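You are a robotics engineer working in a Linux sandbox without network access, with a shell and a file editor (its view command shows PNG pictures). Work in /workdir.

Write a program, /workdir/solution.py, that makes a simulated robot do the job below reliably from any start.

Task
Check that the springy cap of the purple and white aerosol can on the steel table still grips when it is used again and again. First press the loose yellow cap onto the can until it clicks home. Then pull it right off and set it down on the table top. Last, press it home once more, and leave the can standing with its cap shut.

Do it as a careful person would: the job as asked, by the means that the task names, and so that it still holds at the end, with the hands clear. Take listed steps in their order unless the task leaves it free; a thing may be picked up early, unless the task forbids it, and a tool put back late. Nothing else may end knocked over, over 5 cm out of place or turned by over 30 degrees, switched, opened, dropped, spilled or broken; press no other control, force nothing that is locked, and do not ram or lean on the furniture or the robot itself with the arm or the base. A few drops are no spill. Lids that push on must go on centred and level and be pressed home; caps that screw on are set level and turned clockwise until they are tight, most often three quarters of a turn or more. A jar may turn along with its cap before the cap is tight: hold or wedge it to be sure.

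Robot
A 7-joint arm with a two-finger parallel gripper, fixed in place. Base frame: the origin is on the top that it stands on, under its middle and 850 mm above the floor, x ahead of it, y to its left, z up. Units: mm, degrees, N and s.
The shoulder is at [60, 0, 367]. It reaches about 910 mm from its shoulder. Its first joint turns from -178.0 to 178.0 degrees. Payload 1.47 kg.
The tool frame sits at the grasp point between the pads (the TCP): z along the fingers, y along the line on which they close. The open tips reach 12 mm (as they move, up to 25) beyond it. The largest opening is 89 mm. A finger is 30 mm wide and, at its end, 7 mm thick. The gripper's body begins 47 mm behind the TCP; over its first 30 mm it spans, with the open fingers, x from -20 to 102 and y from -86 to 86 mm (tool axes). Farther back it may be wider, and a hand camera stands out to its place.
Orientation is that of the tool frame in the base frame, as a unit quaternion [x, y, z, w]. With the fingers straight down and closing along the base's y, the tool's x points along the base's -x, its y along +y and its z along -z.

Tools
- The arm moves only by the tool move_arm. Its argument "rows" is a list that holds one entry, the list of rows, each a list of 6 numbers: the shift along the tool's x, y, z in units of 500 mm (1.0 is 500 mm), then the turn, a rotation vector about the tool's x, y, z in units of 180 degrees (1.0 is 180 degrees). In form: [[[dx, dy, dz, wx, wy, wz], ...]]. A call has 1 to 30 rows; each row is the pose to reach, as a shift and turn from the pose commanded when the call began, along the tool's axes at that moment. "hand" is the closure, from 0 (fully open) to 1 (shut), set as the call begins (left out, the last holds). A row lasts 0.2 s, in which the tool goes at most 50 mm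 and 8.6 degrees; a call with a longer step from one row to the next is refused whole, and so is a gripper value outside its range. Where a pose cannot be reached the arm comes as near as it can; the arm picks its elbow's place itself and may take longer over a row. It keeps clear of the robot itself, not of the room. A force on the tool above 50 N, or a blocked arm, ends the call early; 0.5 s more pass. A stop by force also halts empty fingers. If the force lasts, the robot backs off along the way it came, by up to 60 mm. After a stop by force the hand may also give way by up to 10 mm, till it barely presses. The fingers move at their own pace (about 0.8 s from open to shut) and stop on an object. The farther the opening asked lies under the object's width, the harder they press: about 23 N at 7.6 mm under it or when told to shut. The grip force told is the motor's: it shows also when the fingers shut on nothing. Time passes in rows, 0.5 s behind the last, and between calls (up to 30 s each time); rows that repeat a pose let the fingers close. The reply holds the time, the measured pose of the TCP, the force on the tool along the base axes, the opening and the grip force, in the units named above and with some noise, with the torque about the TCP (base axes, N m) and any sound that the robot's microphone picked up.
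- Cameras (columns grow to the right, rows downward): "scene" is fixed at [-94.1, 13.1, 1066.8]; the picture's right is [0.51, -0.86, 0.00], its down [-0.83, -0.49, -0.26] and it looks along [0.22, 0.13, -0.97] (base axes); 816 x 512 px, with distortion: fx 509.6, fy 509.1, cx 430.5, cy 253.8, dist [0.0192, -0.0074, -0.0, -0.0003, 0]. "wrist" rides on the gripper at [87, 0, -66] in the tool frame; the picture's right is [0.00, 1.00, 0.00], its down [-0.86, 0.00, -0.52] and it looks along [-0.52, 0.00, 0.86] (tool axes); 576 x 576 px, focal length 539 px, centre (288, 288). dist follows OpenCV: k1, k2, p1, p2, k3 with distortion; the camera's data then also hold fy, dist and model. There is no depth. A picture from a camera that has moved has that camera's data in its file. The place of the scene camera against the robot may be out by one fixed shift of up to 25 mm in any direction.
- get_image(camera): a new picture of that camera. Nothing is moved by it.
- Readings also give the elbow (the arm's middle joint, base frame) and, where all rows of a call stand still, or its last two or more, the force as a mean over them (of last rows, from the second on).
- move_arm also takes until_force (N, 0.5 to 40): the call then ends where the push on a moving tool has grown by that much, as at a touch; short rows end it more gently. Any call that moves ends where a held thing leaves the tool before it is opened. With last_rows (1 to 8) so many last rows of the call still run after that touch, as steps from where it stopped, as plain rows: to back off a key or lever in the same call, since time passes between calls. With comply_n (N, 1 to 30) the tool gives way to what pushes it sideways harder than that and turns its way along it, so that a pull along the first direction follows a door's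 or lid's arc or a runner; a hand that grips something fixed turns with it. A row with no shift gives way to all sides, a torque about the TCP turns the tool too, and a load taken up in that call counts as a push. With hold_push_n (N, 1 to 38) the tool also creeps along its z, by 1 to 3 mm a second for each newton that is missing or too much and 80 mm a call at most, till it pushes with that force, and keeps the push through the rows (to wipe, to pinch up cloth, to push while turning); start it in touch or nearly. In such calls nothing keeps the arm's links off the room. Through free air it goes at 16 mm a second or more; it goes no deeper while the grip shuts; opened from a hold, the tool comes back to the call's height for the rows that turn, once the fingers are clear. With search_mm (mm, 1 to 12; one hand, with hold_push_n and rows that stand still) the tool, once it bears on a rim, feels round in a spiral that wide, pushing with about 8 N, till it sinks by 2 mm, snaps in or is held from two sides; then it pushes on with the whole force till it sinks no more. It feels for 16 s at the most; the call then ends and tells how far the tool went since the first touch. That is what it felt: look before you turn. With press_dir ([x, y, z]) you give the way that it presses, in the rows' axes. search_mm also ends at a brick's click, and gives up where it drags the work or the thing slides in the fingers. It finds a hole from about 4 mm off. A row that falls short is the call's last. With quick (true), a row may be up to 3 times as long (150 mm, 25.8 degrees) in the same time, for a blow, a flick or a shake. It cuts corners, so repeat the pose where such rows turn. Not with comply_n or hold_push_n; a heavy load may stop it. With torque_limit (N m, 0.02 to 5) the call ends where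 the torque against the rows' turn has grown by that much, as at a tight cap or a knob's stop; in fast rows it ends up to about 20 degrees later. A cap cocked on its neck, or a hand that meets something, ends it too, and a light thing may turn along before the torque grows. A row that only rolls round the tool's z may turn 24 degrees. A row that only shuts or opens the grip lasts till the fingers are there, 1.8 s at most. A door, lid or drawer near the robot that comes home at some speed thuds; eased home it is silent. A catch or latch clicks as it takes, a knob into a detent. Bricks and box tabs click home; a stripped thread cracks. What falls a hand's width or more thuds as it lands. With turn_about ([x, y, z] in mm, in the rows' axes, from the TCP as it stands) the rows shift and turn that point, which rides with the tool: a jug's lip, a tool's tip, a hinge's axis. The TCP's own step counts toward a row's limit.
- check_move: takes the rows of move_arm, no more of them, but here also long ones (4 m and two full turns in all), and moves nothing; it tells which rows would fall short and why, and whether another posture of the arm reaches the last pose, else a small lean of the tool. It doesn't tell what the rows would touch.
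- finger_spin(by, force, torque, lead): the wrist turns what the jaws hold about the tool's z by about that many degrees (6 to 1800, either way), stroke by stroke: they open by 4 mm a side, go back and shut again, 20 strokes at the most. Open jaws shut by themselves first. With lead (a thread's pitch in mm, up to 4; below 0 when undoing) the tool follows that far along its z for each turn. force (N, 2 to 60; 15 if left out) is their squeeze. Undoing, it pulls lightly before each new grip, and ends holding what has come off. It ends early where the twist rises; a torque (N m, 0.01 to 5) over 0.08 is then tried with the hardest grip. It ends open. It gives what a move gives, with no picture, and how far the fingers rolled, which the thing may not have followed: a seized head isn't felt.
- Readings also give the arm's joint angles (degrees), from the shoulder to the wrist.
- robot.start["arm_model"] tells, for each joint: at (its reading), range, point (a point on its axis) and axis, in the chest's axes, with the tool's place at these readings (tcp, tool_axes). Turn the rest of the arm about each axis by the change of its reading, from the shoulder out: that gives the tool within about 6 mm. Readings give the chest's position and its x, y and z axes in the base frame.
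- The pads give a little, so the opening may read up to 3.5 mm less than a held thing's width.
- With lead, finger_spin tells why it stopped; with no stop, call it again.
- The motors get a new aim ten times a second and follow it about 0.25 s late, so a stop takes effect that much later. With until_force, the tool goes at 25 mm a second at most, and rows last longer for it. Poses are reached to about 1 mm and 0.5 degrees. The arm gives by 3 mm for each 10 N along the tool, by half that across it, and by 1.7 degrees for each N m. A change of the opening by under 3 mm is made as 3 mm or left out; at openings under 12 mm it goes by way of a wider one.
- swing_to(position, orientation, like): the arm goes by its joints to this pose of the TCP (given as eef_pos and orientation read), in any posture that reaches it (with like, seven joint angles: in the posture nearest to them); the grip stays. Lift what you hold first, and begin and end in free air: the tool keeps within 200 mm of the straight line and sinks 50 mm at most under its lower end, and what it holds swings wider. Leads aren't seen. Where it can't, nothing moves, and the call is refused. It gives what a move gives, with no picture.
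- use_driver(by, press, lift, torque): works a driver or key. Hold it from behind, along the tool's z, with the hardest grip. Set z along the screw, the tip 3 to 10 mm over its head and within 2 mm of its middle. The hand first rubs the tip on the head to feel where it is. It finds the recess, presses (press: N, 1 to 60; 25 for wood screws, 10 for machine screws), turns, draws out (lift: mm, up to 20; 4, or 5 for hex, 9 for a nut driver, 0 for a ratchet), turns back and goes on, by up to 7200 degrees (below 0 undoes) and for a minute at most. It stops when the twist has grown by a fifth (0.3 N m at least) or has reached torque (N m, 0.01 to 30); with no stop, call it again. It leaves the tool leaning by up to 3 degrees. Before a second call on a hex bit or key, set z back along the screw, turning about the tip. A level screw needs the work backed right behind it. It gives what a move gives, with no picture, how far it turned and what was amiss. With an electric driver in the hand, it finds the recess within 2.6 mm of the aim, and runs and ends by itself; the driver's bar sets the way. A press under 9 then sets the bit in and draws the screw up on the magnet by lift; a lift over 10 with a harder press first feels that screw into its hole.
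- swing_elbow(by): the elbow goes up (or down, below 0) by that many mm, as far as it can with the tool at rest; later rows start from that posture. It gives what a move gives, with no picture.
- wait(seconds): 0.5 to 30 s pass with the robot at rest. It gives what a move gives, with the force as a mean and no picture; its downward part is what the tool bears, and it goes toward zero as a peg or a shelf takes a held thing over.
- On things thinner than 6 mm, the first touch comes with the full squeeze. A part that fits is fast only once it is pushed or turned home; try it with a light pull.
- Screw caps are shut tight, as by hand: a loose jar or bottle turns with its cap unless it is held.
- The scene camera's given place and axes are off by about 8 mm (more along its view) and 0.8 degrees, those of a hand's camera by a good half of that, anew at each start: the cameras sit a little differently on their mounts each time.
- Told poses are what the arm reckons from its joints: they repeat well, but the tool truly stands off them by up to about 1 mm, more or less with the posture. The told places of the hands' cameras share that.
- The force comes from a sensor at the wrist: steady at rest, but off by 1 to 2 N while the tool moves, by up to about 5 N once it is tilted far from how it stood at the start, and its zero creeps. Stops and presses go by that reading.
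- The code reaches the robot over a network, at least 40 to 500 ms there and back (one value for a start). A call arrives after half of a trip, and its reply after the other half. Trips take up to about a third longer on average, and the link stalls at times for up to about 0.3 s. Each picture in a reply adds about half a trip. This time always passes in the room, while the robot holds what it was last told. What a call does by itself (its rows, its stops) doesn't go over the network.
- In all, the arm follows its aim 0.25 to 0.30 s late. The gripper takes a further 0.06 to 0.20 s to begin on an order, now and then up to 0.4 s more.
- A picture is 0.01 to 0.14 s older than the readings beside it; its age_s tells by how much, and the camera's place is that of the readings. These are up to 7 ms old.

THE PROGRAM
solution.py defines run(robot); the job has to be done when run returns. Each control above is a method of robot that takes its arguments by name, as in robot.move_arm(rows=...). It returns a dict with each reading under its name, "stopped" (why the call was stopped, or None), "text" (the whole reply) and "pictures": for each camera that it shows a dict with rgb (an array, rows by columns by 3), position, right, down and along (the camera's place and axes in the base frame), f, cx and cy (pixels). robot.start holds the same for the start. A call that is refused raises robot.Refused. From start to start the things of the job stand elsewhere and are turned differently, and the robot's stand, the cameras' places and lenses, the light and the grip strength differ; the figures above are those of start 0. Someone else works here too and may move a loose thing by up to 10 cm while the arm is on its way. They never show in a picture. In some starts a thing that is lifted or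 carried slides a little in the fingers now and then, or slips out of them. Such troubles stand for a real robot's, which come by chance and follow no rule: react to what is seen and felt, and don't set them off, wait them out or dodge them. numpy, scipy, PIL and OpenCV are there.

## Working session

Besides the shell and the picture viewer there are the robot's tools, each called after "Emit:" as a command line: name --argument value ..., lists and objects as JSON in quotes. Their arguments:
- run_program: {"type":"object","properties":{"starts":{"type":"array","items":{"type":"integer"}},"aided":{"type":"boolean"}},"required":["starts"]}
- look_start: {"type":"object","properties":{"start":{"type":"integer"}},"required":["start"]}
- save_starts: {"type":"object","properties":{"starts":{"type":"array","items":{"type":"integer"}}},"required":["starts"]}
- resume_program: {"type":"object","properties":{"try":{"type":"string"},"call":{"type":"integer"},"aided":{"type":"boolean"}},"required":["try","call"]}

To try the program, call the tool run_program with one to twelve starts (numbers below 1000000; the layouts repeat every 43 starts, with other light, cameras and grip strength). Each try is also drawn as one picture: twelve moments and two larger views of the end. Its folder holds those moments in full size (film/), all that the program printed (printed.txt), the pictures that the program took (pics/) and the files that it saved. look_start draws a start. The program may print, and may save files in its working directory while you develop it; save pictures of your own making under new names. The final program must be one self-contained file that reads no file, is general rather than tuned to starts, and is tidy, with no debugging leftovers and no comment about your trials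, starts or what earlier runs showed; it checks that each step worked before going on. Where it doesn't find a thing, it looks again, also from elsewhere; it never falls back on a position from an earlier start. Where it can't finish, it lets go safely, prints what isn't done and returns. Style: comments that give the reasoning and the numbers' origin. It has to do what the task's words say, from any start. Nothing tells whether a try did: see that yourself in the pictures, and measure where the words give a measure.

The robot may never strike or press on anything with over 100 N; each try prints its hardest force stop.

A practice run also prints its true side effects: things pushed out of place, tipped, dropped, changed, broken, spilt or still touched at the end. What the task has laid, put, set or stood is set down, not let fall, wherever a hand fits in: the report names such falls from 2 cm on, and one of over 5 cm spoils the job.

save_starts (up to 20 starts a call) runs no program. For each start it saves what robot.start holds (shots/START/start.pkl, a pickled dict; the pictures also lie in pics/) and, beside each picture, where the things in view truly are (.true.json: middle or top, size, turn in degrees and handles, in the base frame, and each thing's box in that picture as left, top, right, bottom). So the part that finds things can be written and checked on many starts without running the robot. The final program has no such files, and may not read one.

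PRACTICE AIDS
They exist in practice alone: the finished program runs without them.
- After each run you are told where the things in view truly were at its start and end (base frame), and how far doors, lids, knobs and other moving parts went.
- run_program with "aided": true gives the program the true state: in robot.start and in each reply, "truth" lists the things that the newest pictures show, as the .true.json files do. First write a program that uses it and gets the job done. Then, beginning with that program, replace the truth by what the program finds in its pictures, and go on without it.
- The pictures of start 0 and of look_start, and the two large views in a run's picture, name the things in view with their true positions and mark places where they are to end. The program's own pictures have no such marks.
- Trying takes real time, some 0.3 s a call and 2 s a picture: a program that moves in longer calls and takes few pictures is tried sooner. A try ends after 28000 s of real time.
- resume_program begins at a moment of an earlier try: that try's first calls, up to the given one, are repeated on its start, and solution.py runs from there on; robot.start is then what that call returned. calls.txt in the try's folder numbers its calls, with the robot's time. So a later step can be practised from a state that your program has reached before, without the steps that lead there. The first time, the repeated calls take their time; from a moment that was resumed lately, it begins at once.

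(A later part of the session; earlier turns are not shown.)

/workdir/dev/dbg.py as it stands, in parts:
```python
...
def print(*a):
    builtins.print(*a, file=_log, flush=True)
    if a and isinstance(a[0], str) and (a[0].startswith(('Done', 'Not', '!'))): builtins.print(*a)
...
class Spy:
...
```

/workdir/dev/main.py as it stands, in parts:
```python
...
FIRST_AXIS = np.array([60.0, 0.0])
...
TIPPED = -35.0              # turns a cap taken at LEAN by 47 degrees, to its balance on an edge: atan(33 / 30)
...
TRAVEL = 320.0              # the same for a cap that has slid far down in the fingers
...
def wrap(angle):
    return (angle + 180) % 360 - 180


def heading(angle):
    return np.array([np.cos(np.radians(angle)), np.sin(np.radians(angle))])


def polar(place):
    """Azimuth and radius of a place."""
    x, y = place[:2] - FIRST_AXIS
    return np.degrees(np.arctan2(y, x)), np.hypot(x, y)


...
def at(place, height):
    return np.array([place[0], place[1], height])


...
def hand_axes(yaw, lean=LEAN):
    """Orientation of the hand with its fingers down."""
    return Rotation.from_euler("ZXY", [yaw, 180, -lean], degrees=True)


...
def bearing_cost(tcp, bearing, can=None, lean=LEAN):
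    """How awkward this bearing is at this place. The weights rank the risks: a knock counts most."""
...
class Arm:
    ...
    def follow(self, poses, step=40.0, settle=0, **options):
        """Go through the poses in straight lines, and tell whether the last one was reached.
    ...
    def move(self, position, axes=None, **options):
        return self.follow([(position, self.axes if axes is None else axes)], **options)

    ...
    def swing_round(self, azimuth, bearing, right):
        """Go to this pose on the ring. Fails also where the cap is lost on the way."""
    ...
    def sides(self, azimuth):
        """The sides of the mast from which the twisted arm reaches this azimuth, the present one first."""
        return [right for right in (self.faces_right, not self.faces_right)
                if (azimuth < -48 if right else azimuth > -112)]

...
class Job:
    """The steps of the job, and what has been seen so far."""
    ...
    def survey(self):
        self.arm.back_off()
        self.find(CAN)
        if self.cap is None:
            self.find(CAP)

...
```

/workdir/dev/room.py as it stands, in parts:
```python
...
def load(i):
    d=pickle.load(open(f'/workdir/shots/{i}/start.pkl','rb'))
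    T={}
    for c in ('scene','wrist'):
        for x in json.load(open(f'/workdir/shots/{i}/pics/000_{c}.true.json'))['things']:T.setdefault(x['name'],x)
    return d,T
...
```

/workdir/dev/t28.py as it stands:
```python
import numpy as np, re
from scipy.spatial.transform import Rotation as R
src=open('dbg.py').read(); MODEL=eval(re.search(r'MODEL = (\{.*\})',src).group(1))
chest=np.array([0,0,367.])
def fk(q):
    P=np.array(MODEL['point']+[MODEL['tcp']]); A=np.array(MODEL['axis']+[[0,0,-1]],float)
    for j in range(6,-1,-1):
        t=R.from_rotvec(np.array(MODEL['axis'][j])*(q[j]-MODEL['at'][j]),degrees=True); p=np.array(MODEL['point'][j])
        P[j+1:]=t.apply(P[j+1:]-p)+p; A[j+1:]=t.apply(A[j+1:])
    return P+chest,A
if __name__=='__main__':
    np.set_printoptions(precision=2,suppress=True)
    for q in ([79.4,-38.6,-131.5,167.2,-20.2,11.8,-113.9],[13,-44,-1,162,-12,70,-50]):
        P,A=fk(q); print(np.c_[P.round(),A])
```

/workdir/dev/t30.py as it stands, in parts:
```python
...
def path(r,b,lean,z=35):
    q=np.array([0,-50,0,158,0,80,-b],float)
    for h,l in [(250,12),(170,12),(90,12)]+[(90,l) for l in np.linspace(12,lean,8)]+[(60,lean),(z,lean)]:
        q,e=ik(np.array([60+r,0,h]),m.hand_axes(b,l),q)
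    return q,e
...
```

```bash
cd /workdir; sed -n 830,1240p dev/main.py
```

```text
        leans = [STEEP] if radius < NEAR else [LEAN, STEEP] if radius < 250 else [LEAN]
        lean = min(leans, key=lambda lean: min(cost(lean, bearing) for bearing in BEARINGS))
        return lean, best_bearings(lambda bearing: cost(lean, bearing))

    def take_cap(self, cap, floor, lean, offset):
        """From over the cap, go down, grip it and lift it. Tell whether the fingers got down to it."""
        arm, axes = self.arm, hand_axes(self.arm.yaw, lean)
        by_ends = cap.lying and round((arm.yaw - cap.yaw) / 90) % 2
        # A lying cap is gripped 6 mm toward its rim, where the wall gives, and 6 mm higher, which
        # keeps the tips off the table when it is tipped. In other attitudes the pads take its top part.
        middle = cap.middle - 6 * cap.axis * (not by_ends)
        rise = 0 if cap.upright else 6 if abs(cap.axis[2]) < 0.3 and not by_ends else 18
        tcp = at(middle if floor else clear_of_plate(middle, 26), floor + GRIP + rise)
        if not arm.move(at(tcp[:2] + 0.6 * offset * heading(arm.yaw), floor + 95), axes, until_force=8, settle=2):
            return False
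        free = arm.force
        # In motion the force reads up to 2 N off; at rest 2 N more mean that a finger is on something.
        if not arm.move(tcp, axes, until_force=8, settle=2) or arm.force[2] - free[2] >= 2:
            return False
        arm.grip(FIRM if by_ends else LIGHT)        # end to end it measures only 60 mm
        clear = tcp if floor else tcp + at(clear_of_plate(middle) - middle[:2], 0)      # out from under the plate
        if arm.follow([(clear + 2 * UP, arm.axes), (clear + 45 * UP, arm.axes)], step=20) and arm.holding:
            self.rests = self.rests or resting_places(clear, self.can)
        else:
            self.let_go()
        return True

    def grasp_cap(self):
        """Pick the cap up however it lies; return how it lay and how far the hand leaned."""
        arm, blocked = self.arm, []
        for _ in range(8):
            if arm.opening < OPEN:
                arm.grip(OPEN)
            aim = self.cap
            floor = max(level for level in (0, PLATE_TOP, SEAT) if level < aim.middle[2])   # table, plate or can
            hover = min(floor + HOVER, OVER_CAP)
            # Where room is short the hand comes in aslant, from 45 mm to the free side. Under the overhang
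            # it grips off centre, with its fingers' middle 26 mm from the plate: half their width and 11.
            tcp = at(aim.middle if floor else clear_of_plate(aim.middle, 26), floor + GRIP)
            lean, bearings = self.cap_approach(aim, tcp, blocked)
            far = polar(tcp)[1] > FAR
            offset = 45 if far or lean == STEEP else 0
            if not arm.go_over(tcp, max(hover, PASS), bearings, lean, offset):
                blocked += bearings
                continue
            if not arm.move(at(arm.position, hover), until_force=10):
                blocked.append(arm.bearing)
                continue
            # The close look decides. A cap that has moved since it was last seen is approached anew.
            cap = self.note()[CAP]
            if not cap:
                self.find(CAN)
            elif np.linalg.norm(cap.middle - aim.middle) > 25 or abs(cap.axis @ aim.axis) < 0.95:
                continue
            else:
                entry = arm.position
                if not self.take_cap(cap, floor, lean, offset):
                    blocked.append(arm.bearing)
                if far:
                    arm.move(entry, step=20)        # only the way it came down is known to be free
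                if arm.holding:
                    return cap, lean
            self.find(CAP)
        raise Failure("the cap could not be picked up")

    def pick_cap(self):
        """End with the cap upright in the hand. One that has fallen over is tipped up a quarter at a time."""
        for _ in range(20):
            cap, lean = self.grasp_cap()
            if cap.upright and lean == LEAN:
                return
            self.set_down_cap(lean if cap.upright else TIPPED)
        raise Failure("the cap could not be stood upright")

    def held_cap(self, picture):
        """The cap in the hand, if its rim shows. It may have slid by up to 45 mm or swung between the pads."""
        arm = self.arm
        frame = Rotation.from_euler("z", -arm.yaw, degrees=True).as_matrix()
        # A cap squeezed by more than the pads' own give of 3 mm is oval.
        if arm.state["grip_width"] < 2 * RADIUS - 3:
            frame[1] *= arm.state["grip_width"] / (2 * RADIUS)
        rim = arm.position - (GRIP + 12) * UP
        held = arm.holding and picture.cap_near(rim, (15, 15, 30), SKIRT, frame, (20, 0.7, 4))
        return held if held and held.support[0] > 0.4 else None

    def free_rests(self, lean):
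        """Resting places 100 mm or more from the can, with their bearings, best first.

        A hand that leans otherwise than usual needs more room for its body: it may also go 20 degrees
        (a hand's width) to either side of the cap's own place, and up to 105 mm from the plate.
        """
        places = list(self.rests)
        if lean != LEAN:
            azimuth, radius = polar(places[0])
            places += [clear_of_plate(FIRST_AXIS + radius * heading(azimuth + turn)) for turn in (-20, 20)]
            places += [clear_of_plate(place, 105) for place in places]
        room = min(100, max(distance(place, self.can) for place in places))
        choices = []
        for place in places:
            def cost(bearing):
                return (sum(bearing_cost(at(place, GRIP), bearing, self.can, each) for each in {lean, LEAN})
                        + 0.1 * abs(bearing - self.arm.bearing) + 2 * distance(place, places[0]))

            bearings = best_bearings(cost)
            if bearings and distance(place, self.can) >= room:
                choices.append((cost(bearings[0]), place, bearings))
        return [choice[1:] for choice in sorted(choices, key=lambda choice: choice[0])]

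    def carry_low(self, tcp, bearings, lean):
        """Bring a cap that is still near the table straight over `tcp`, so that it cannot fall far.

        The way must be hardly tighter than its ends (30 stands for about 4 mm), both for the hand
        and for the cap, which wants 15 mm to the can and the plate.
        """
        arm, height = self.arm, self.arm.position[2]
        for last in bearings if height < PASS else ():
            route = route_between(np.array([arm.position[:2], tcp[:2]]), arm.bearing, last)
            tight = [bearing_cost(at(place, height), bearing, self.can, arm.lean)
                     + 8 * max(0, RADIUS + 15 - min(plate_gap(place), distance(place, self.can) - RADIUS))
                     for place, bearing in route]
            poses = [(at(place, height), hand_axes(polar(place)[0] + bearing, arm.lean)) for place, bearing in route]
            down = tcp, hand_axes(polar(tcp)[0] + last, lean)
            if max(tight) < max(tight[0], tight[-1]) + 30 and arm.reaches(poses[::-2][::-1] + [down]):
                return arm.follow(poses, until_force=10)
        return False

    def lower_cap(self, rest, bearings, lean):
        """Lower the cap at this place till it is felt to touch; tell whether that was at the table's height."""
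        arm, tcp = self.arm, at(rest, GRIP)
        if not (self.carry_low(tcp, bearings, lean) or arm.holding and arm.go_over(tcp, PASS, bearings, lean)):
            return False
        self.cap = Fit(at(rest, 0), UP, None)
        # A look tells how low the cap hangs; a tipped one reaches about 20 mm lower than an upright one.
        held = lean == LEAN and self.held_cap(arm.look())
        tcp = at(tcp, 0) + arm.position - held.foot if held else tcp + 20 * UP
        if arm.holding and arm.move(tcp + 35 * UP, hand_axes(arm.yaw, lean), step=25, until_force=10):
            arm.move(at(tcp, 20), step=5, until_force=4)
        return arm.holding and arm.position[2] < tcp[2] + 25

    def set_down_cap(self, lean=LEAN):
        """Put the cap on the table and let go; tell whether it was set down and is seen standing."""
        arm = self.arm
        placed = any(arm.holding and self.lower_cap(*choice, lean) for choice in self.free_rests(lean))
        if arm.holding and not placed:
            raise Failure("there is no room to set the cap down")
        if placed and lean == TIPPED:
            # Rolling on over its edge takes the cap past its balance, so that it settles on its next face.
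            sink = np.clip(arm.position[2] - GRIP, 0, 12)
            arm.move(arm.position - at(22 * heading(arm.yaw), sink), step=3, until_force=8)
        arm.grip(OPEN)
        back = arm.position + 30 * UP + arm.axes.apply([0, 0, -15])
        arm.follow([(back, arm.axes), (at(arm.position, max(HOVER, back[2])), hand_axes(arm.yaw))], step=20)
        self.look_for(CAP)
        return placed and self.cap.upright

    def put_cap_on_table(self):
        """Set the cap down by hand. One that slips out on the way does not count and is fetched."""
        for _ in range(8):
            if not self.arm.holding:
                self.pick_cap()
            if self.set_down_cap():
                return
        raise Failure("the cap could not be set down")

    # Pressing the cap on

    def line_up(self):
        """Bring the held cap level and centred over the can; return the way left to its seat, or None.

        Cap and can are measured in the same picture, so the camera's own errors cancel.
        """
        arm = self.arm
        free = arm.force
        for _ in range(8):
            picture = arm.look()
            held, can = self.held_cap(picture), picture.standing_can(self.can)
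            if arm.holding and (not can or distance(can.foot, arm.position) > 50):      # the can has been moved
                self.find(CAN)
                self.go_over_can(OVER_CAN)
                free = arm.force
                continue
            if not held or np.linalg.norm(arm.force - free) > 3:        # lost, or touching too early
                return None
            self.can = can.foot[:2]
            seat = can.foot + SEAT * can.axis
            gap, off = held.foot[2] - seat[2], distance(held.foot, seat)
            askew = np.cross(held.axis, can.axis)
            if gap > 40 and np.linalg.norm(askew) > np.radians(4):
                # Still clear of the nozzle, the hand turns the cap level, unless that takes the wrist
                # out toward a wall: the cap is then set down and taken afresh.
                turn = Rotation.from_rotvec(askew)
                wrist = seat + (turn * arm.axes).apply([0, 0, -150])
                if polar(wrist)[1] > max(330, polar(seat)[1] - 20):
                    return None
                arm.move(at(seat, held.foot[2]) + turn.apply(arm.position - held.foot), turn * arm.axes, step=10)
            elif gap < 25 and off < 1.2:
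                # The cap finds its seat from 1.5 mm off. What is left is as much noise as error: half is made up.
                return at(0.5 * (seat - held.foot), -gap)
            else:
                # Centre first, then sink to 18 mm over the seat, where the can's dome is still free.
                over = arm.position + at(seat - held.foot, 0) * (1 if gap > 25 or off > 2 else 0.7)
                down = over + (18 - gap) * UP * (off < 35)
                arm.follow([(over, arm.axes), (down, arm.axes)], step=15, settle=1)
        return None

    def press_cap(self):
        """Fetch the cap, press it on until it is heard to click, and let go."""
        arm, failed = self.arm, []
        for _ in range(8):
            if not arm.holding:
                self.pick_cap()
            self.go_over_can(OVER_CAN, failed)
            way = self.line_up()
            if arm.holding:
                failed.append(arm.bearing)      # if this attempt fails, the next looks from another side
            if way is not None:
                # Aiming 12 mm too deep allows for the arm's give, 5 mm at this force, and for the pads'.
                over = arm.position + at(way, 0)
                arm.follow([(over, arm.axes), (over + (way[2] - 12) * UP, arm.axes)],
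                           step=2, until_force=PRESS, hand=arm.closure(FIRM))
                if arm.cap_shut:
                    self.release()
                    return
                arm.move(at(arm.position, TRAVEL), step=20, hand=arm.closure(LIGHT))
            elif arm.holding:
                self.set_down_cap()
            if not arm.holding and arm.opening < OPEN:      # it has slipped out
                self.release()
                self.look_for(CAP)
        raise Failure("the cap did not click home")

    def release(self):
        """Open the hand over the can and rise, straight up until the tips are past the cap."""
        arm = self.arm
        arm.grip(OPEN)
        arm.follow([(at(arm.position, max(arm.position[2], SEAT + 70)), arm.axes),
                    (at(arm.position, OVER_CAP), hand_axes(arm.yaw))], step=20)

    # The can with its cap on

    def over_shut_can(self):
        """Hover over the can, see that it stands with its cap down on it, and return the cap's seat."""
        for _ in range(4):
            picture = self.arm.look()
            can = picture.standing_can(self.can)
            cap = can and picture.cap_on(can)
            seat = can and can.foot + SEAT * can.axis
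            if cap and np.linalg.norm(cap.foot - seat) < 9:     # the two fits agree to a few mm
                self.can = can.foot[:2]
                if distance(seat, self.arm.position) < 30:
                    return seat
            else:
                self.find(CAN)
            self.go_over_can(OVER_CAP)
        raise Failure("the can is not seen standing with its cap shut")

    def grip_can(self, seat):
        """Grip the shut cap firmly; tell whether it is held."""
        arm, axes = self.arm, hand_axes(self.arm.yaw)
        arm.move(at(seat, OVER_CAP), axes)
        if arm.move(at(seat, SEAT + GRIP), axes, until_force=8, settle=3):
            self.empty_force = arm.force[2]
            arm.grip(FIRM)
        return arm.holding

    def bears_can(self):
        """Whether the can still hangs in the hand. Its known weight also serves to follow the sensor's creep."""
        load = self.empty_force - self.arm.force[2]
        if abs(load - CAN_WEIGHT) < 1.2:
            self.empty_force -= 0.5 * (load - CAN_WEIGHT)
        return self.arm.holding and load > 0.6 * CAN_WEIGHT and self.arm.cap_shut

    def lift_can(self):
        """Raise the can by just 10 mm, so that it stays upright if it comes loose, and off the plate's edge."""
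        arm = self.arm
        clear = at(clear_of_plate(arm.position, RADIUS + 10), arm.position[2])
        arm.follow([(clear + 2 * UP, arm.axes), (clear + 10 * UP, arm.axes)], step=2.2, settle=2)

    def carry_can(self, route):
        """Follow a route from its nearest station on, slowly, and check the load at each one.

        The hand keeps its twist against the route's bearings, so the can comes back turned as it was.
        """
        arm = self.arm
        height, twist = arm.position[2], arm.bearing - self.can_bearing
        nearest = np.argmin([distance(place, arm.position) + abs(bearing - self.can_bearing)
                             for place, bearing in route])
        for place, bearing in route[nearest:]:
            axes = hand_axes(polar(place)[0] + bearing + twist)
            if not self.bears_can() or not arm.move(at(place, height), axes, step=13):
                return False
            self.can, self.can_bearing = arm.position[:2], bearing
        return self.bears_can()

    def stand_can(self, force=PRESS):
        """Lower a held can onto the table. The full force also reseats a cap that has eased up."""
        if self.arm.holding and self.arm.cap_shut:
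            self.arm.move(self.arm.position - 40 * UP, step=2, until_force=force)

    def plan_route(self):
        """Choose the best route that the arm can follow, and 15 mm beyond, toward the plate."""
        arm = self.arm
        self.can_bearing = arm.bearing
        for route, normal in routes_to_plate(clear_of_plate(arm.position, RADIUS + 10), arm.bearing, self.rests):
            poses = [(at(place, SEAT + GRIP), hand_axes(polar(place)[0] + bearing)) for place, bearing in route[::-2]]
            if arm.reaches(poses[::-1] + [(poses[0][0] - at(15 * normal, 0), poses[0][1])]):
                self.route, self.normal = route, normal
                return
        raise Failure("the can cannot be brought to the mounting plate")

    def pull_along_plate(self):
        """Pull upward with the can against the plate's edge, 2.5 mm closer each time, until it stays behind.

        A push of 1 to 3 N gives friction enough, so the strokes end at 5 N. They begin just over
        the table and are only 13 mm long: the freed can then settles upright.
        """
        arm, inward = self.arm, -at(self.normal, 0)
        self.stand_can(4)
        origin, axes = arm.position + 4 * UP, hand_axes(arm.yaw)
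        arm.move(origin, axes, step=2.2, settle=3)
        free = arm.force
        for depth in np.arange(5, 26, 2.5):
            low = origin + depth * inward
            high = low + 13 * UP
            if not arm.follow([(low, axes), (high, axes)], step=2.8, settle=2) or not self.bears_can():
                return
            push = (free - arm.force) @ inward
            # The way down is 6 mm off the edge, where nothing pushes the cap back on.
            if not arm.follow([(high - 6 * inward, axes), (low - 6 * inward, axes)], step=5) or not self.bears_can():
                return
            if push > 5:
                break
        arm.move(origin, axes, step=4)

    def pull_cap(self):
        """Pull the cap until it is heard to pop, lift it clear, and see that the can has stayed standing.

        Whenever the can slides down in the fingers, it is stood where it is and gripped anew.
        """
        arm = self.arm
        for _ in range(15):
            if self.grip_can(self.over_shut_can()):
                if not self.route:
                    self.plan_route()
                self.lift_can()
                if self.carry_can(self.route):
                    self.pull_along_plate()
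                self.stand_can()
            if not arm.cap_shut:
                arm.move(at(arm.position, OVER_CAN), step=10, hand=arm.closure(LIGHT))
                self.look_for(CAN)
                return
            self.release()
        raise Failure("the cap did not come off")

    def return_can(self):
        """Carry the can back until it is seen in its place, with the cap pressed on again if it came off."""
        arm, (home, bearing) = self.arm, self.route[0]
        for _ in range(15):
            if not arm.cap_shut:
                self.press_cap()
            seat = self.over_shut_can()
            # Half of the 5 cm and 30 degrees that a thing may be out of place.
            if arm.cap_shut and distance(self.can, home) < 25 and abs(self.can_bearing - bearing) < 15:
                return
            if self.grip_can(seat):
                self.lift_can()
                self.carry_can(self.route[::-1])
                self.stand_can()
            if arm.cap_shut:
                self.release()
        raise Failure("the can is not back in its place with its cap shut")

    # Stopping safely

    def let_go(self):
        """Lower what is held until it touches, and open the hand."""
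        if self.arm.holding:
            self.arm.move(at(self.arm.position, 10), step=5, until_force=6)
        self.arm.grip(OPEN)

    def give_up(self):
        """Empty the hand. A cap held high up goes to a resting place rather than straight down."""
        with suppress(Failure, self.arm.robot.Refused):
            if self.arm.holding and self.rests and self.arm.position[2] > SEAT + 80:
                self.set_down_cap()
        self.let_go()


def run(robot):
    job = Job(robot)
    steps = [("find the can and its cap", job.survey),
             ("press the cap home", job.press_cap),
             ("pull the cap off", job.pull_cap),
             ("set the cap down", job.put_cap_on_table),
             ("press the cap home again", job.press_cap),
             ("leave the can shut in its place", job.return_can)]
    for number, (_, step) in enumerate(steps):
        try:
            step()
        except (Failure, robot.Refused) as reason:
            print(f"Not done: {'; '.join(name for name, _ in steps[number:])} ({reason}).")
            job.give_up()
            break
    else:
        print("Done: the cap clicked home, came off, was set down and clicked home again.")
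    job.arm.draw_in()
```

```bash
cd /workdir; cat dev/t30.py; cat dev/dbg.py; cat dev/brief.py; cat dev/ed.py; cat dev/mk.sh
```

```text
import numpy as np, main as m
from t28 import MODEL, chest
from scipy.optimize import least_squares
from scipy.spatial.transform import Rotation as R
def rot(a,deg):
    t=np.radians(deg);K=np.array([[0,-a[2],a[1]],[a[2],0,-a[0]],[-a[1],a[0],0]]);return np.eye(3)+np.sin(t)*K+(1-np.cos(t))*K@K
PT=np.array(MODEL['point']);AX=np.array(MODEL['axis']);AT=np.array(MODEL['at'])
def fk(q):
    p=np.array(MODEL['tcp']);A=np.array(MODEL['tool_axes']).T;e=PT[3].copy()
    for j in range(6,-1,-1):
        T=rot(AX[j],q[j]-AT[j]);p=T@(p-PT[j])+PT[j];A=T@A
        if j<3:e=T@(e-PT[j])+PT[j]
    return p+chest,A,e+chest
def ik(tcp,axes,q0):
    M=axes.as_matrix()
    def f(x):
        q=np.r_[x[:2],0,x[2:]];p,A,_=fk(q);E=M.T@A
        return np.r_[p-tcp,200*(E-np.eye(3)).ravel()]
    s=least_squares(f,np.r_[q0[:2],q0[3:]]);return np.r_[s.x[:2],0,s.x[2:]],np.linalg.norm(s.fun)
def path(r,b,lean,z=35):
    q=np.array([0,-50,0,158,0,80,-b],float)
    for h,l in [(250,12),(170,12),(90,12)]+[(90,l) for l in np.linspace(12,lean,8)]+[(60,lean),(z,lean)]:
        q,e=ik(np.array([60+r,0,h]),m.hand_axes(b,l),q)
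    return q,e
if __name__=='__main__':
    for lean in (12,32,-20,-35):
        print('lean',lean,' (j4,j5,j6,j7)')
        for r in (200,240,280,320):
            print(r,' '.join('%d:(%d,%d,%d,%d)'%(b,*path(r,b,lean)[0][3:]) for b in (0,30,45,60,75,90,120,150,180)))


# ---- development logging (not part of the final program)
import sys, json, builtins
_log = open('log.txt', 'w')
def print(*a):
    builtins.print(*a, file=_log, flush=True)
    if a and isinstance(a[0], str) and (a[0].startswith(('Done', 'Not', '!'))): builtins.print(*a)
np.set_printoptions(precision=1, suppress=True, linewidth=200)
MODEL = {'at': [61.01, -27.9, -29.81, 118.78, -13.46, 86.06, -144.97], 'range': [[-175.0, 175.0], [-116.0, 118.0], [-175.0, 175.0], [-3.0, 181.0], [-175.0, 175.0], [-95.0, 178.0], [-175.0, 175.0]], 'point': [[60.0, 0.0, 0.0], [60.0, 0.0, 0.0], [-6.5, -119.9, 259.0], [35.9, -97.4, 280.3], [330.1, 87.4, 331.6], [330.1, 87.4, 331.6], [392.2, 131.1, 234.5]], 'axis': [[0.0, 0.0, 1.0], [-0.8747, 0.4847, 0.0], [-0.2268, -0.4093, 0.8838], [-0.546, 0.8049, 0.2326], [0.8161, 0.5737, -0.0697], [-0.5751, 0.8181, 0.0004], [-0.001, -0.0002, -1.0]], 'slides': [False, False, False, False, False, False, False], 'tcp': [392.0, 131.1, 84.7], 'tool_axes': [[-1.0, -0.0014, 0.001], [-0.0014, 1.0, -0.0002], [-0.001, -0.0002, -1.0]]}
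LIMIT = 700
class Spy:
    def __init__(s, r):
        s.r = r; s.start = r.start; s.Refused = r.Refused; s.n = 0; s.start.setdefault('arm_model', MODEL); s.truth = {}; s.log = []; s.last = r.start
    def where(s):
        f = sys._getframe(2); names = []
        while f and f.f_code.co_name != 'run':
            if f.f_code.co_name not in ('follow', 'move', 'shift', 'g', '<genexpr>', 'swing', 'swing_round', 'look', 'command', 'seen_from', 'look_for'): names.append(f.f_code.co_name)
            f = f.f_back
        return '/'.join(names[::-1]).replace('go_over/go_over', 'go_over').replace('go_over_can/', '')
    def __getattr__(s, name):
        def g(**k):
            s.n += 1
            if s.n > LIMIT: raise RuntimeError('too many calls')
            try: o = getattr(s.r, name)(**k)
            except s.r.Refused as e:
                print(s.n, s.where(), 'REFUSED', name, str(e)[:100], np.round(k.get('like', 0))); raise
            if name == 'get_image':
                s.truth = {t['name']: t for t in o.get('truth', []) or [] if t['name'] in ('lid', 'aerosol can')}
                s.log.append(dict(n=s.n, cam=k['camera'], where=s.where(), truth=s.truth, p=list(s.last['eef_pos']), q=list(s.last['orientation']), w=s.last['grip_width']))
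                json.dump(s.log, open('piclog.json', 'w'), default=lambda a: np.asarray(a).tolist())
                print(s.n, s.where(), 'PIC', k['camera'], [(n[:3], t['centre'], t['tilt']) for n, t in s.truth.items()])
            elif name == 'check_move':
                if 'short' in o['text']: print(s.n, s.where(), 'CHECK', o['text'][:130])
            elif 'eef_pos' in o:
                s.last = o
                extra = [l[:110] for l in o['text'].split('\n') if l.startswith('heard') or 'reach' in l or 'leant' in l]
                print(s.n, 't%.0f' % o['time'], s.where() + ('' if name == 'move_arm' else '/' + name), np.array(o['eef_pos']), 'F', np.array(o.get('mean force', o['force'])), 'w', o['grip_width'], 'g', o['grasp_force'],
                      np.round(o['joint angles']).astype(int) if 'go_over' in s.where() or name == 'swing_to' else '', (o['stopped'] or '')[:64], extra or '')
            return o
        return g
def _show(tag, f):
    print('    ', tag, *([f.foot, np.degrees(f.axis[:2]), 'sup', f.support] if isinstance(f, Fit) else [f]))
def _wrap(cls, name, tag):
    old = getattr(cls, name)
    def g(*a, **k):
        f = old(*a, **k); _show(tag, f); return f
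    setattr(cls, name, g)
_wrap(Picture, 'standing_can', 'can'); _wrap(Picture, 'cap_on', 'seated'); _wrap(Picture, 'by_its_ends', 'cap'); _wrap(Job, 'held_cap', 'held')
_run = run
def run(robot):
    _run(Spy(robot))
import sys,glob,re
# short account of each run
for run in sorted(sum((glob.glob('/workdir/runs/%s*'%a) for a in sys.argv[1:]),[])):
    L=open(run+('/log.txt' if glob.glob(run+'/log.txt') else '/printed.txt')).read().split('\n');out=[];strokes=0;t='?';last=None
    for i,l in enumerate(L):
        m=re.match(r'(\d+) t(\d+) (\S*) \[(.*?)\]',l)
        if m:
            n,t,w,p=m.groups();p=[round(float(x)) for x in p.split()];tail=w.split('/')[-1]
            if tail=='press_cap' and p[2]<260:
                d=[x for x in L[max(0,i-2):i] if 'diff' in x];out.append('%s:PRESS%s'%(n,'+' if 'snap' in l else '-FAIL z%d%s'%(p[2],d[-1].split('diff')[1] if d else '')))
            elif 'heard' in l:out.append('%s:%s@%s'%(n,l.split('heard')[1][2:-2],tail)+('%d'%((strokes)//2) if 'pull_along_plate' in w else str(p)))
            if tail=='pull_along_plate':strokes+=1
            if 'leant' in l:out.append('%s:LEANT@%s'%(n,w))
            if 'reach' in l:out.append('%s:SHORT@%s'%(n,w))
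            if tail=='swing_to' and p[2]>600:out.append('^')
            if 'left the tool' in l:out.append('%s:LOST@%s'%(n,w))
            elif 'stopped' in l and not any(w.endswith(x) for x in('press_cap','stand_can','lower_cap')):out.append('%s:STOP@%s'%(n,w))
            if 'pick_cap/set_down_cap/grip' in w:out.append('%s:TIP'%n)
            elif 'press_cap/set_down_cap/grip' in w:out.append('%s:REGRIP'%n)
        elif 'PIC scene' in l:out.append('%s:F'%l.split()[0])
        elif ' CHECK ' in l or 'REFUSED' in l:out.append('%s:%s'%(l.split()[0],l.split()[2][:3]))
        elif l and not l[0].isdigit() and not l.startswith('    '):out.append("Done" if l.startswith("Done") else l[:160])
    print(run.split('/')[-1],'t',t,'pics',sum('PIC' in l for l in L),' '.join(out).replace("pull_along_plate","rub")[:1100])
class Ed:
    def __init__(s,f='/workdir/dev/main.py'):s.f=f;s.s=open(f).read()
    def rep(s,a,b,n=1):
        assert s.s.count(a)==n,(s.s.count(a),a);s.s=s.s.replace(a,b)
    def cut(s,a,b,new):
        assert s.s.count(a)==1,(s.s.count(a),a)
        i=s.s.index(a);j=s.s.index(b,i);s.s=s.s[:i]+new+s.s[j:]
    def save(s):open(s.f,'w').write(s.s)
cat /workdir/dev/main.py /workdir/dev/dbg.py > /workdir/solution.py
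```

```bash
cd /workdir/dev; cat flip.py | head -60; cat tipsim.py; python3 - <<'E'
from t30 import *
for lean in (-35,-10,-5,0,5,12,37):
    print('lean',lean,' (j2,j4,j5,j6,j7) elbow r')
    for r in (200,240,280,320):
        print(r,' '.join('%d:(%d,%d,%d,%d,%d)'%(b,*path(r,b,lean)[0][[1,3,4,5,6]]) for b in (0,45,90,120,150,180)))
E
```

```text
import glob,re,sys
for run in sorted(glob.glob('/workdir/runs/0[5-9]*')):
    f=glob.glob(run+'/log.txt') or glob.glob(run+'/printed.txt')
    if not f: continue
    prev=None;t0=None;out=[]
    for l in open(f[0]):
        m=re.match(r'(\d+) t(\d+) (\S*) \[(.*?)\] F',l)
        if not m: continue
        n,t,w,p=m.groups();t=int(t)
        j=re.search(r'g \S+ \[([-\d ]+)\]',l)
        if j:
            j=[int(x) for x in j.group(1).split()]
            if (j[1]>5 or abs(j[2])>70) and int(n)>4 and len(out)<2: out.append('%s %s %s'%(n,p,j))
    if out: print(run.split('/')[-1],out)
"""Offline model of the tipping rounds: how many until the cap stands, from each attitude at its resting place."""
import sys, glob, json, os, importlib, numpy as np
from collections import Counter
from multiprocessing import Pool
m = importlib.import_module(sys.argv[1])
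class A: bearing = 0.0
def layouts():
    out = {}
    for d in sorted(glob.glob('../runs/0[78]*_start*')):
        f = d + '/piclog.json'
        n = int(d.split('start')[1]) % 43
        if not os.path.exists(f) or n in out or d[8:11] not in ('078', '079', '082', '083', '077', '075'): continue
        L = json.load(open(f))
        cap = [e['truth']['lid']['centre'] for e in L if 'lid' in e['truth']]
        can = [e['truth']['aerosol can']['centre'] for e in L if 'aerosol can' in e['truth']]
        pl = [e['truth']['aerosol can']['centre'] for e in L if 'aerosol can' in e['truth'] and 'put_cap' in e['where']]
        if cap and can and pl and cap[0][2] < 40: out[n] = (cap[0], can[0], pl[0])
    return out
def sim(args):
    n, cap0, can0, can = args
    j = m.Job.__new__(m.Job); j.arm = A(); j.can = np.array(can[:2]); j.rests = m.resting_places(np.array(cap0), np.array(can0))
    up = j.cap_approach(m.Fit(m.at(cap0, 0), m.UP, None), m.at(m.clear_of_plate(np.array(cap0), 26), 33), [])[0]
    res = []; X = []
    for th in (None, 0, 60, 120, 180, 240, 300):
        place = j.rests[0]; state = 'U' if th is None else m.polar(place)[0] + th; hist = ''
        for r in range(8):
            axis = -m.UP if state == 'U' else m.at(m.heading(state), 0)
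            fit = m.Fit(m.at(place, 31) - 30 * axis, axis, None)
            j.arm.bearing = 0
            lean, bs = j.cap_approach(fit, m.at(m.clear_of_plate(fit.middle, 26), 33), [])
            if not bs: hist += '!'; break
            yaw = m.polar(place)[0] + bs[0]; j.arm.bearing = bs[0]
            fr = j.free_rests(m.TIPPED)
            if not fr: hist += '#'; break
            rest, tb = fr[0]; ext = min(m.distance(rest, p) for p in j.rests + [m.clear_of_plate(p, 105) for p in j.rests]) > 5; X.append(ext); ty = m.polar(rest)[0] + tb[0]
            q = None if state == 'U' else round(m.wrap(state - yaw) / 90)
            c = 'u' if q is None else 'ceo'[abs(q)]
            hist += c.upper() if lean == m.STEEP else c
            if q == 0: break
            place = rest if q in (1, -1) else rest - 25 * m.heading(ty)
            state = ty if q is None else 'U' if abs(q) == 2 else ty + 90 * q
        res.append(hist)
    return n, up, round(m.polar(np.array(cap0))[1]), res, round(np.mean(X), 2) if X else None
if __name__ == '__main__':
    L = layouts()
    jobs = [(n, c, k, can) for n, (c, k, p) in sorted(L.items()) for can in (k, p)]
    with Pool(8) as P: R = P.map(sim, jobs)
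    if len(sys.argv) > 2:
        for r in R: print(r)
    H = [h for r in R for h in r[3]]
    print(len(L), 'layouts; rounds', sorted(Counter(len(h) for h in H).items()), 'mean %.2f' % np.mean([len(h) for h in H]), 'stuck', sum('!' in h or '#' in h for h in H))
    print('steep for upright', sorted({(r[0], r[2]) for r in R if r[1] == m.STEEP}))
lean -35  (j2,j4,j5,j6,j7) elbow r
200 0:(78,173,0,-106,0) 45:(17,170,120,38,-192) 90:(19,161,70,34,-182) 120:(21,156,41,36,-177) 150:(23,151,18,39,-177) 180:(23,150,0,40,-179)
240 0:(66,172,0,-93,0) 45:(18,165,121,36,-185) 90:(21,156,68,35,-176) 120:(24,149,39,39,-173) 150:(26,144,17,43,-175) 180:(27,142,0,45,-179)
280 0:(56,170,0,-82,0) 45:(20,159,120,34,-179) 90:(24,150,65,37,-170) 120:(27,142,37,42,-169) 150:(56,102,192,-55,-351) 180:(30,134,0,50,-179)
320 0:(50,166,0,-71,0) 45:(22,153,118,32,-173) 90:(26,143,63,38,-165) 120:(30,135,35,45,-165) 150:(33,128,16,52,-171) 180:(34,125,0,54,-179)
lean -10  (j2,j4,j5,j6,j7) elbow r
200 0:(28,181,0,-39,0) 45:(16,161,137,9,-175) 90:(15,164,101,10,-182) 120:(15,166,77,9,-188) 150:(14,168,52,7,-193) 180:(13,171,0,5,-180)
240 0:(24,176,0,-30,0) 45:(18,157,125,7,-161) 90:(17,160,86,9,-168) 120:(16,162,60,10,-174) 150:(16,163,33,10,-179) 180:(16,164,0,9,-180)
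280 0:(23,169,0,-22,0) 45:(21,152,110,6,-145) 90:(19,156,71,10,-155) 120:(19,156,46,12,-162) 150:(36,126,189,-26,-344) 180:(18,156,0,14,-180)
320 0:(23,163,0,-16,0) 45:(23,149,94,5,-130) 90:(21,151,58,11,-143) 120:(21,150,35,15,-154) 150:(22,149,16,17,-166) 180:(22,149,0,18,-180)
lean -5  (j2,j4,j5,j6,j7) elbow r
200 0:(21,180,0,-26,0) 45:(18,159,134,3,-167) 90:(17,162,109,5,-184) 120:(17,164,94,4,-198) 150:(16,166,81,3,-214) 180:(14,174,0,-4,-179)
240 0:(19,173,0,-18,0) 45:(20,156,114,2,-145) 90:(18,160,89,4,-166) 120:(17,162,71,5,-179) 150:(17,164,53,4,-191) 180:(15,167,0,1,-179)
280 0:(20,167,0,-12,0) 45:(21,154,92,2,-124) 90:(19,157,68,5,-147) 120:(19,158,49,6,-161) 150:(33,130,186,-20,-339) 180:(18,160,0,6,-180)
320 0:(21,160,0,-7,0) 45:(22,151,69,3,-104) 90:(21,153,48,6,-131) 120:(21,153,31,8,-147) 150:(21,153,15,10,-163) 180:(21,153,0,10,-180)
lean 0  (j2,j4,j5,j6,j7) elbow r
200 0:(16,177,0,-14,0) 45:(16,177,0,-14,-44) 90:(16,177,0,-14,-90) 120:(16,177,0,-14,-120) 150:(16,177,0,-14,-150) 180:(16,177,0,-14,-179)
240 0:(16,171,0,-8,0) 45:(16,171,0,-8,-44) 90:(16,171,0,-8,-89) 120:(16,171,0,-8,-120) 150:(16,171,0,-8,-149) 180:(16,171,0,-8,-179)
280 0:(18,164,0,-2,0) 45:(18,164,0,-2,-44) 90:(18,164,0,-2,-89) 120:(18,164,0,-2,-119) 150:(30,134,180,-14,-330) 180:(18,164,0,-2,-179)
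320 0:(21,156,0,2,0) 45:(21,156,0,2,-45) 90:(21,156,0,2,-90) 120:(21,156,0,2,-120) 150:(21,156,0,2,-150) 180:(21,156,0,2,-180)
lean 5  (j2,j4,j5,j6,j7) elbow r
200 0:(14,174,0,-4,0) 45:(16,165,-87,4,26) 90:(17,162,-109,5,4) 120:(18,160,-125,4,-7) 150:(19,158,-144,2,-16) 180:(21,180,0,-26,-180)
240 0:(15,167,0,1,0) 45:(17,163,-62,4,5) 90:(18,160,-89,4,-13) 120:(19,158,-106,3,-27) 150:(20,155,-123,1,-40) 180:(19,173,0,-18,-179)
280 0:(18,160,0,6,0) 45:(18,159,-38,6,-12) 90:(19,157,-68,5,-32) 120:(20,155,-85,3,-47) 150:(27,139,160,-9,-302) 180:(20,167,0,-12,-179)
320 0:(21,153,0,10,0) 45:(21,153,-23,9,-24) 90:(21,153,-48,6,-48) 120:(22,152,-63,4,-65) 150:(23,151,-74,1,-87) 180:(21,160,0,-7,-179)
lean 12  (j2,j4,j5,j6,j7) elbow r
200 0:(13,169,0,8,0) 45:(14,166,-59,10,7) 90:(15,164,-98,12,2) 120:(15,163,-124,11,-1) 150:(16,162,-151,10,-2) 180:(31,181,0,-45,-180)
240 0:(16,162,0,13,0) 45:(16,161,-43,12,-4) 90:(17,160,-85,11,-10) 120:(17,158,-112,10,-13) 150:(19,156,-142,7,-13) 180:(26,176,0,-35,-179)
280 0:(19,155,0,17,0) 45:(19,155,-32,15,-13) 90:(19,155,-72,12,-22) 120:(20,154,-100,9,-26) 150:(24,147,123,-7,-255) 180:(24,170,0,-27,-179)
320 0:(22,147,0,21,0) 45:(22,148,-26,19,-18) 90:(21,150,-60,13,-32) 120:(22,149,-87,9,-39) 150:(23,146,-114,4,-44) 180:(24,164,0,-20,-179)
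lean 37  (j2,j4,j5,j6,j7) elbow r
200 0:(25,148,0,43,0) 45:(23,152,-28,40,-3) 90:(20,160,-68,36,2) 120:(19,166,-101,37,10) 150:(18,173,-136,45,14) 180:(81,171,0,-110,-180)
240 0:(28,140,0,48,0) 45:(26,145,-27,44,-6) 90:(22,155,-66,37,-3) 120:(20,161,-101,37,3) 150:(18,168,-138,42,8) 180:(69,171,0,-98,-180)
280 0:(32,132,0,52,0) 45:(29,137,-26,47,-9) 90:(24,149,-64,39,-8) 120:(22,156,-100,36,-2) 150:(51,168,36,-63,-140) 180:(59,169,0,-86,-180)
320 0:(36,123,0,57,0) 45:(33,129,-25,51,-11) 90:(27,142,-62,40,-13) 120:(24,150,-98,35,-8) 150:(22,156,-138,35,-1) 180:(52,165,0,-75,-180)
```

```bash
cd /workdir; python3 dev/brief.py 102 103 | cut -c1-700; ls runs | tail -8; ls runs/103*116*; head -5 runs/103*116*/calls.txt
```

```text
102_start100 t 188 pics 16 1:F 5:F 24:PRESS+ 51:pop@rub3 79:PRESS+ Done
102_start101 t 215 pics 14 1:F ^ ^ 25:PRESS+ 32:CHE 33:CHE 34:CHE 35:CHE 36:CHE 37:CHE 38:CHE 39:CHE 40:CHE 41:CHE 42:CHE 43:CHE 44:CHE 45:CHE 46:CHE 47:CHE 48:CHE 49:CHE 50:CHE 74:pop@rub4 102:PRESS+ Done
102_start102 t 171 pics 18 1:F 5:F 26:PRESS+ 50:pop@rub3 80:PRESS+ Done
102_start103 t 306 pics 24 1:F 5:F 24:PRESS+ 71:pop@rub4 94:F 112:TIP 113:SHORT@press_cap/pick_cap/set_down_cap 113:STOP@press_cap/pick_cap/set_down_cap 115:F 137:PRESS+ Done
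102_start104 t 209 pics 18 1:F 5:F ^ ^ 30:PRESS+ 68:pop@rub4 98:PRESS+ Done
102_start105 t 236 pics 18 1:F 2:SHORT@survey/find/draw_in 5:F 26:PRESS+ 59:pop@rub3 89:PRESS+ Done
102_start111 t 205 pics 21 1:F 5:F 8:F 27:PRESS+ 56:pop@rub1 86:PRESS+ Done
102_start118 t 208 pics 15 1:F ^ ^ 25:PRESS+ 52:pop@rub3 82:PRESS+ Done
102_start120 t 187 pics 19 1:F 5:F 9:REF 10:REF ^ ^ 30:PRESS+ 51:pop@rub0 57:thud@go_over[272, -126, 279] 57:LOST@put_cap_on_table/set_down_cap/lower_cap/go_over 95:PRESS+ Done
102_start127 t 180 pics 18 1:F 5:F 9:CHE 28:PRESS+ 53:pop@rub2 85:PRESS+ Done
102_start130 t 192 pics 16 1:F 5:F ^ ^ 28:PRESS+ 48:pop@rub2 76:PRESS+ Done
102_start99 t 193 pics 19 1:F 5:F ^ ^ 30:PRESS+ 55:pop@rub2 87:PRESS+ Done
103_start106 t 216 pics 18 1:F 5:F 24:PRESS+ 57:pop@rub2 89:PRESS+ Done
103_start107 t 157 pics 16 1:F 6:CHE 25:PRESS+ 46:pop@rub3 51:CHE 78:PRESS+ Done
103_start108 t 162 pics 16 1:F 4:F 23:PRESS+ 49:pop@rub2 77:PRESS+ Done
103_start109 t 193 pics 16 1:F 6:CHE 25:PRESS+ 61:pop@rub3 76:CHE 95:PRESS+ Done
103_start110 t 208 pics 15 1:F 6:CHE 23:PRESS+ 50:pop@rub3 65:CHE 84:PRESS+ Done
103_start112 t 243 pics 16 1:F 23:PRESS+ 69:pop@rub3 99:PRESS+ Done
103_start113 t 236 pics 14 1:F 21:PRESS+ 67:pop@rub3 95:PRESS+ Done
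103_start114 t 198 pics 18 1:F 5:F 26:PRESS+ 60:pop@rub3 90:PRESS+ Done
103_start115 t 163 pics 18 1:F 5:F 26:PRESS+ 53:pop@rub3 83:PRESS+ Done
103_start116 t 621 pics 48 1:F 5:F 28:PRESS+ 75:pop@rub3 80:thud@grip[215, 91, 320] 87:F 105:LOST@put_cap_on_table/pick_cap/set_down_cap/lower_cap 107:TIP 110:F 129:TIP 143:TIP 146:F 165:TIP 176:CHE 183:TIP 196:LOST@put_cap_on_table/set_down_cap/lower_cap/carry_low 201:F 218:SHORT@put_cap_on_table/pick_cap/set_down_cap/lower_cap 224:TIP 238:LEANT@put_cap_on_table/pick_cap/set_down_cap/lower_cap 240:TIP 241:SHORT@put_cap_on_table/pick_cap/set_down_cap 243:F 244:LEANT@put_cap_on_table/pick_cap/set_down_cap/find/draw_in 244:STOP@put_cap_on_table/pick_cap/set_down_cap/find/draw_in 245:LEANT@put_cap_on_table/pick_cap/set_down_cap/find/swing_to 281:PRESS+ Done
103_start117 t 257 pics 22 1:F 25:PRESS+ 71:pop@rub3 101:PRESS-FAIL z234 111:PRESS+ Done
103_start119 t 209 pics 17 1:F 5:F 24:PRESS+ 60:pop@rub3 90:PRESS+ Done
103_start114
103_start115
103_start116
103_start117
103_start119
104_start116
105_start116
106_start103
calls.txt
film
film.png
log.txt
piclog.json
pics
printed.txt
solution.py
1 0.2 s get_image
2 2.6 s move_arm
3 4.7 s swing_to
4 5.0 s get_image
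5 5.8 s get_image
```

```bash
cd /workdir/dev; cat > probe_tip.py <<'E'


def run(robot):
    robot = Spy(robot)
    job = Job(robot); arm = job.arm
    job.survey()
    az = polar(job.cap.middle)[0]
    builtins.print('cap', polar(job.cap.middle), 'can', polar(job.can))
    def st(): 
        e = np.array(arm.state['elbow']); return '%s elb r%.0f a%.0f z%.0f' % (np.round(arm.joints).astype(int), polar(e)[1], wrap(polar(e)[0] - az), e[2])
    az = float(np.clip(az + (25 if polar(job.can)[0] < az else -25), -100, 100))
    for r in (200, 240, 280):
        for b in (60, 90, 110, 130, 150):
            b = b * (1 if polar(job.can)[0] > az else -1)
            place = FIRST_AXIS + r * heading(az)
            if not np.isfinite(bearing_cost(at(place, 70), b, job.can, TIPPED)) or bearing_cost(at(place, 70), b, job.can, TIPPED) > 400:
                builtins.print(r, b, 'skip'); continue
            if not arm.swing_round(az, b, arm.sides(az)[0]):
                builtins.print(r, b, 'no swing'); continue
            ax = hand_axes(az + b)
            ok = arm.follow([(at(place, TRAVEL), ax), (at(place, 85), ax)], until_force=None) if False else arm.follow([(at(place, TRAVEL), ax), (at(place, 85), ax)])
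            a = st()
            ok2 = arm.follow([(at(place, 88), hand_axes(az + b, TIPPED)), (at(place, 45), hand_axes(az + b, TIPPED)), (at(place - 22 * heading(az + b), 35), hand_axes(az + b, TIPPED))], step=15)
            c = st()
            ok3 = arm.follow([(at(place, 80), hand_axes(az + b, TIPPED)), (at(place, 140), ax)], step=20)
            builtins.print(r, b, ok, ok2, ok3, '|', a, '|', c, '|', st())
            arm.move(at(place, TRAVEL), ax)
E
cat main.py dbg.py probe_tip.py > ../solution.py; python3 - <<'E'
import json,glob
for d in sorted(glob.glob('/workdir/runs/10[23]_*')):
    L=json.load(open(d+'/piclog.json'))
E
grep -h -m1 "     cap" /workdir/runs/10[23]_*/log.txt | head -30; ls -d /workdir/runs/10[23]_*
```

```text
     cap [271.8   2.2   0.2] [0. 0.] sup [0.2 0.9 1.  1. ]
     cap [ 150.  -230.7    1. ] [-0.1  0.1] sup [0.3 1.  1.  1. ]
     cap [281.8  50.4   0.9] [-0.1 -0.1] sup [0.1 0.8 1.  1. ]
     cap [126.3 273.   -1.5] [0. 0.] sup [0.1 0.9 1.  0.2]
     cap [282.   -4.7  -0.9] [ 0.1 -0. ] sup [0.3 0.8 1.  1. ]
     cap [130.4 272.8  -1.5] [-0.1 -0.1] sup [0.  0.4 1.  1. ]
     cap [274.6  95.1  -3.4] [0.1 0.1] sup [0.1 1.  1.  0.8]
     cap [ 269.4 -137.5   -4.3] [-0.  0.] sup [0.2 1.  0.8 0.4]
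     cap [ 267.6 -124.9   -0.5] [ 0.  -0.1] sup [0.  0.7 0.9 0. ]
     cap [ 152.  -285.6    1.2] [0.  0.1] sup [0.1 1.  1.  0.3]
     cap [ 266.2 -129.5   -2. ] [ 0. -0.] sup [0.2 0.9 1.  0.9]
     cap [277.7  -3.8  -2.5] [ 0.1 -0.1] sup [0.2 0.9 1.  1. ]
     cap [119.4 269.3  -1.2] [0.1 0.1] sup [0.1 0.9 1.  0.2]
     cap [ 207.9 -196.1   -2.7] [0.  0.1] sup [0.2 0.6 0.9 1. ]
     cap [231.3  96.4  -5. ] [-0. -0.] sup [0.1 1.  1.  0.9]
     cap [ 203.4 -195.8   -0.3] [-0.  -0.1] sup [0.2 1.  1.  1. ]
     cap [ 206.2 -188.9   -1.2] [-0.  -0.1] sup [0.1 0.9 1.  0. ]
     cap [163.  234.7  -0.5] [0.1 0.1] sup [0.2 0.9 1.  1. ]
     cap [165.3 231.9  -1.6] [ 0.  -0.1] sup [0.2 0.4 0.8 1. ]
     cap [ 90.2 308.5   0.8] [-0. -0.] sup [0. 1. 1. 1.]
     cap [276.6   3.4   2.1] [0. 0.] sup [0.2 1.  1.  1. ]
     cap [233.8  98.2  -3.9] [0.1 0.2] sup [0.1 1.  1.  0.7]
     cap [ 87.5 303.3  -0.6] [-0.  0.] sup [0.1 0.9 1.  0. ]
     cap [121.4 273.   -0.7] [-0. -0.] sup [0.1 0.9 1.  0.1]
/workdir/runs/102_start100
/workdir/runs/102_start101
/workdir/runs/102_start102
/workdir/runs/102_start103
/workdir/runs/102_start104
/workdir/runs/102_start105
/workdir/runs/102_start111
/workdir/runs/102_start118
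/workdir/runs/102_start120
/workdir/runs/102_start127
/workdir/runs/102_start130
/workdir/runs/102_start99
/workdir/runs/103_start106
/workdir/runs/103_start107
/workdir/runs/103_start108
/workdir/runs/103_start109
/workdir/runs/103_start110
/workdir/runs/103_start112
/workdir/runs/103_start113
/workdir/runs/103_start114
/workdir/runs/103_start115
/workdir/runs/103_start116
/workdir/runs/103_start117
/workdir/runs/103_start119
```

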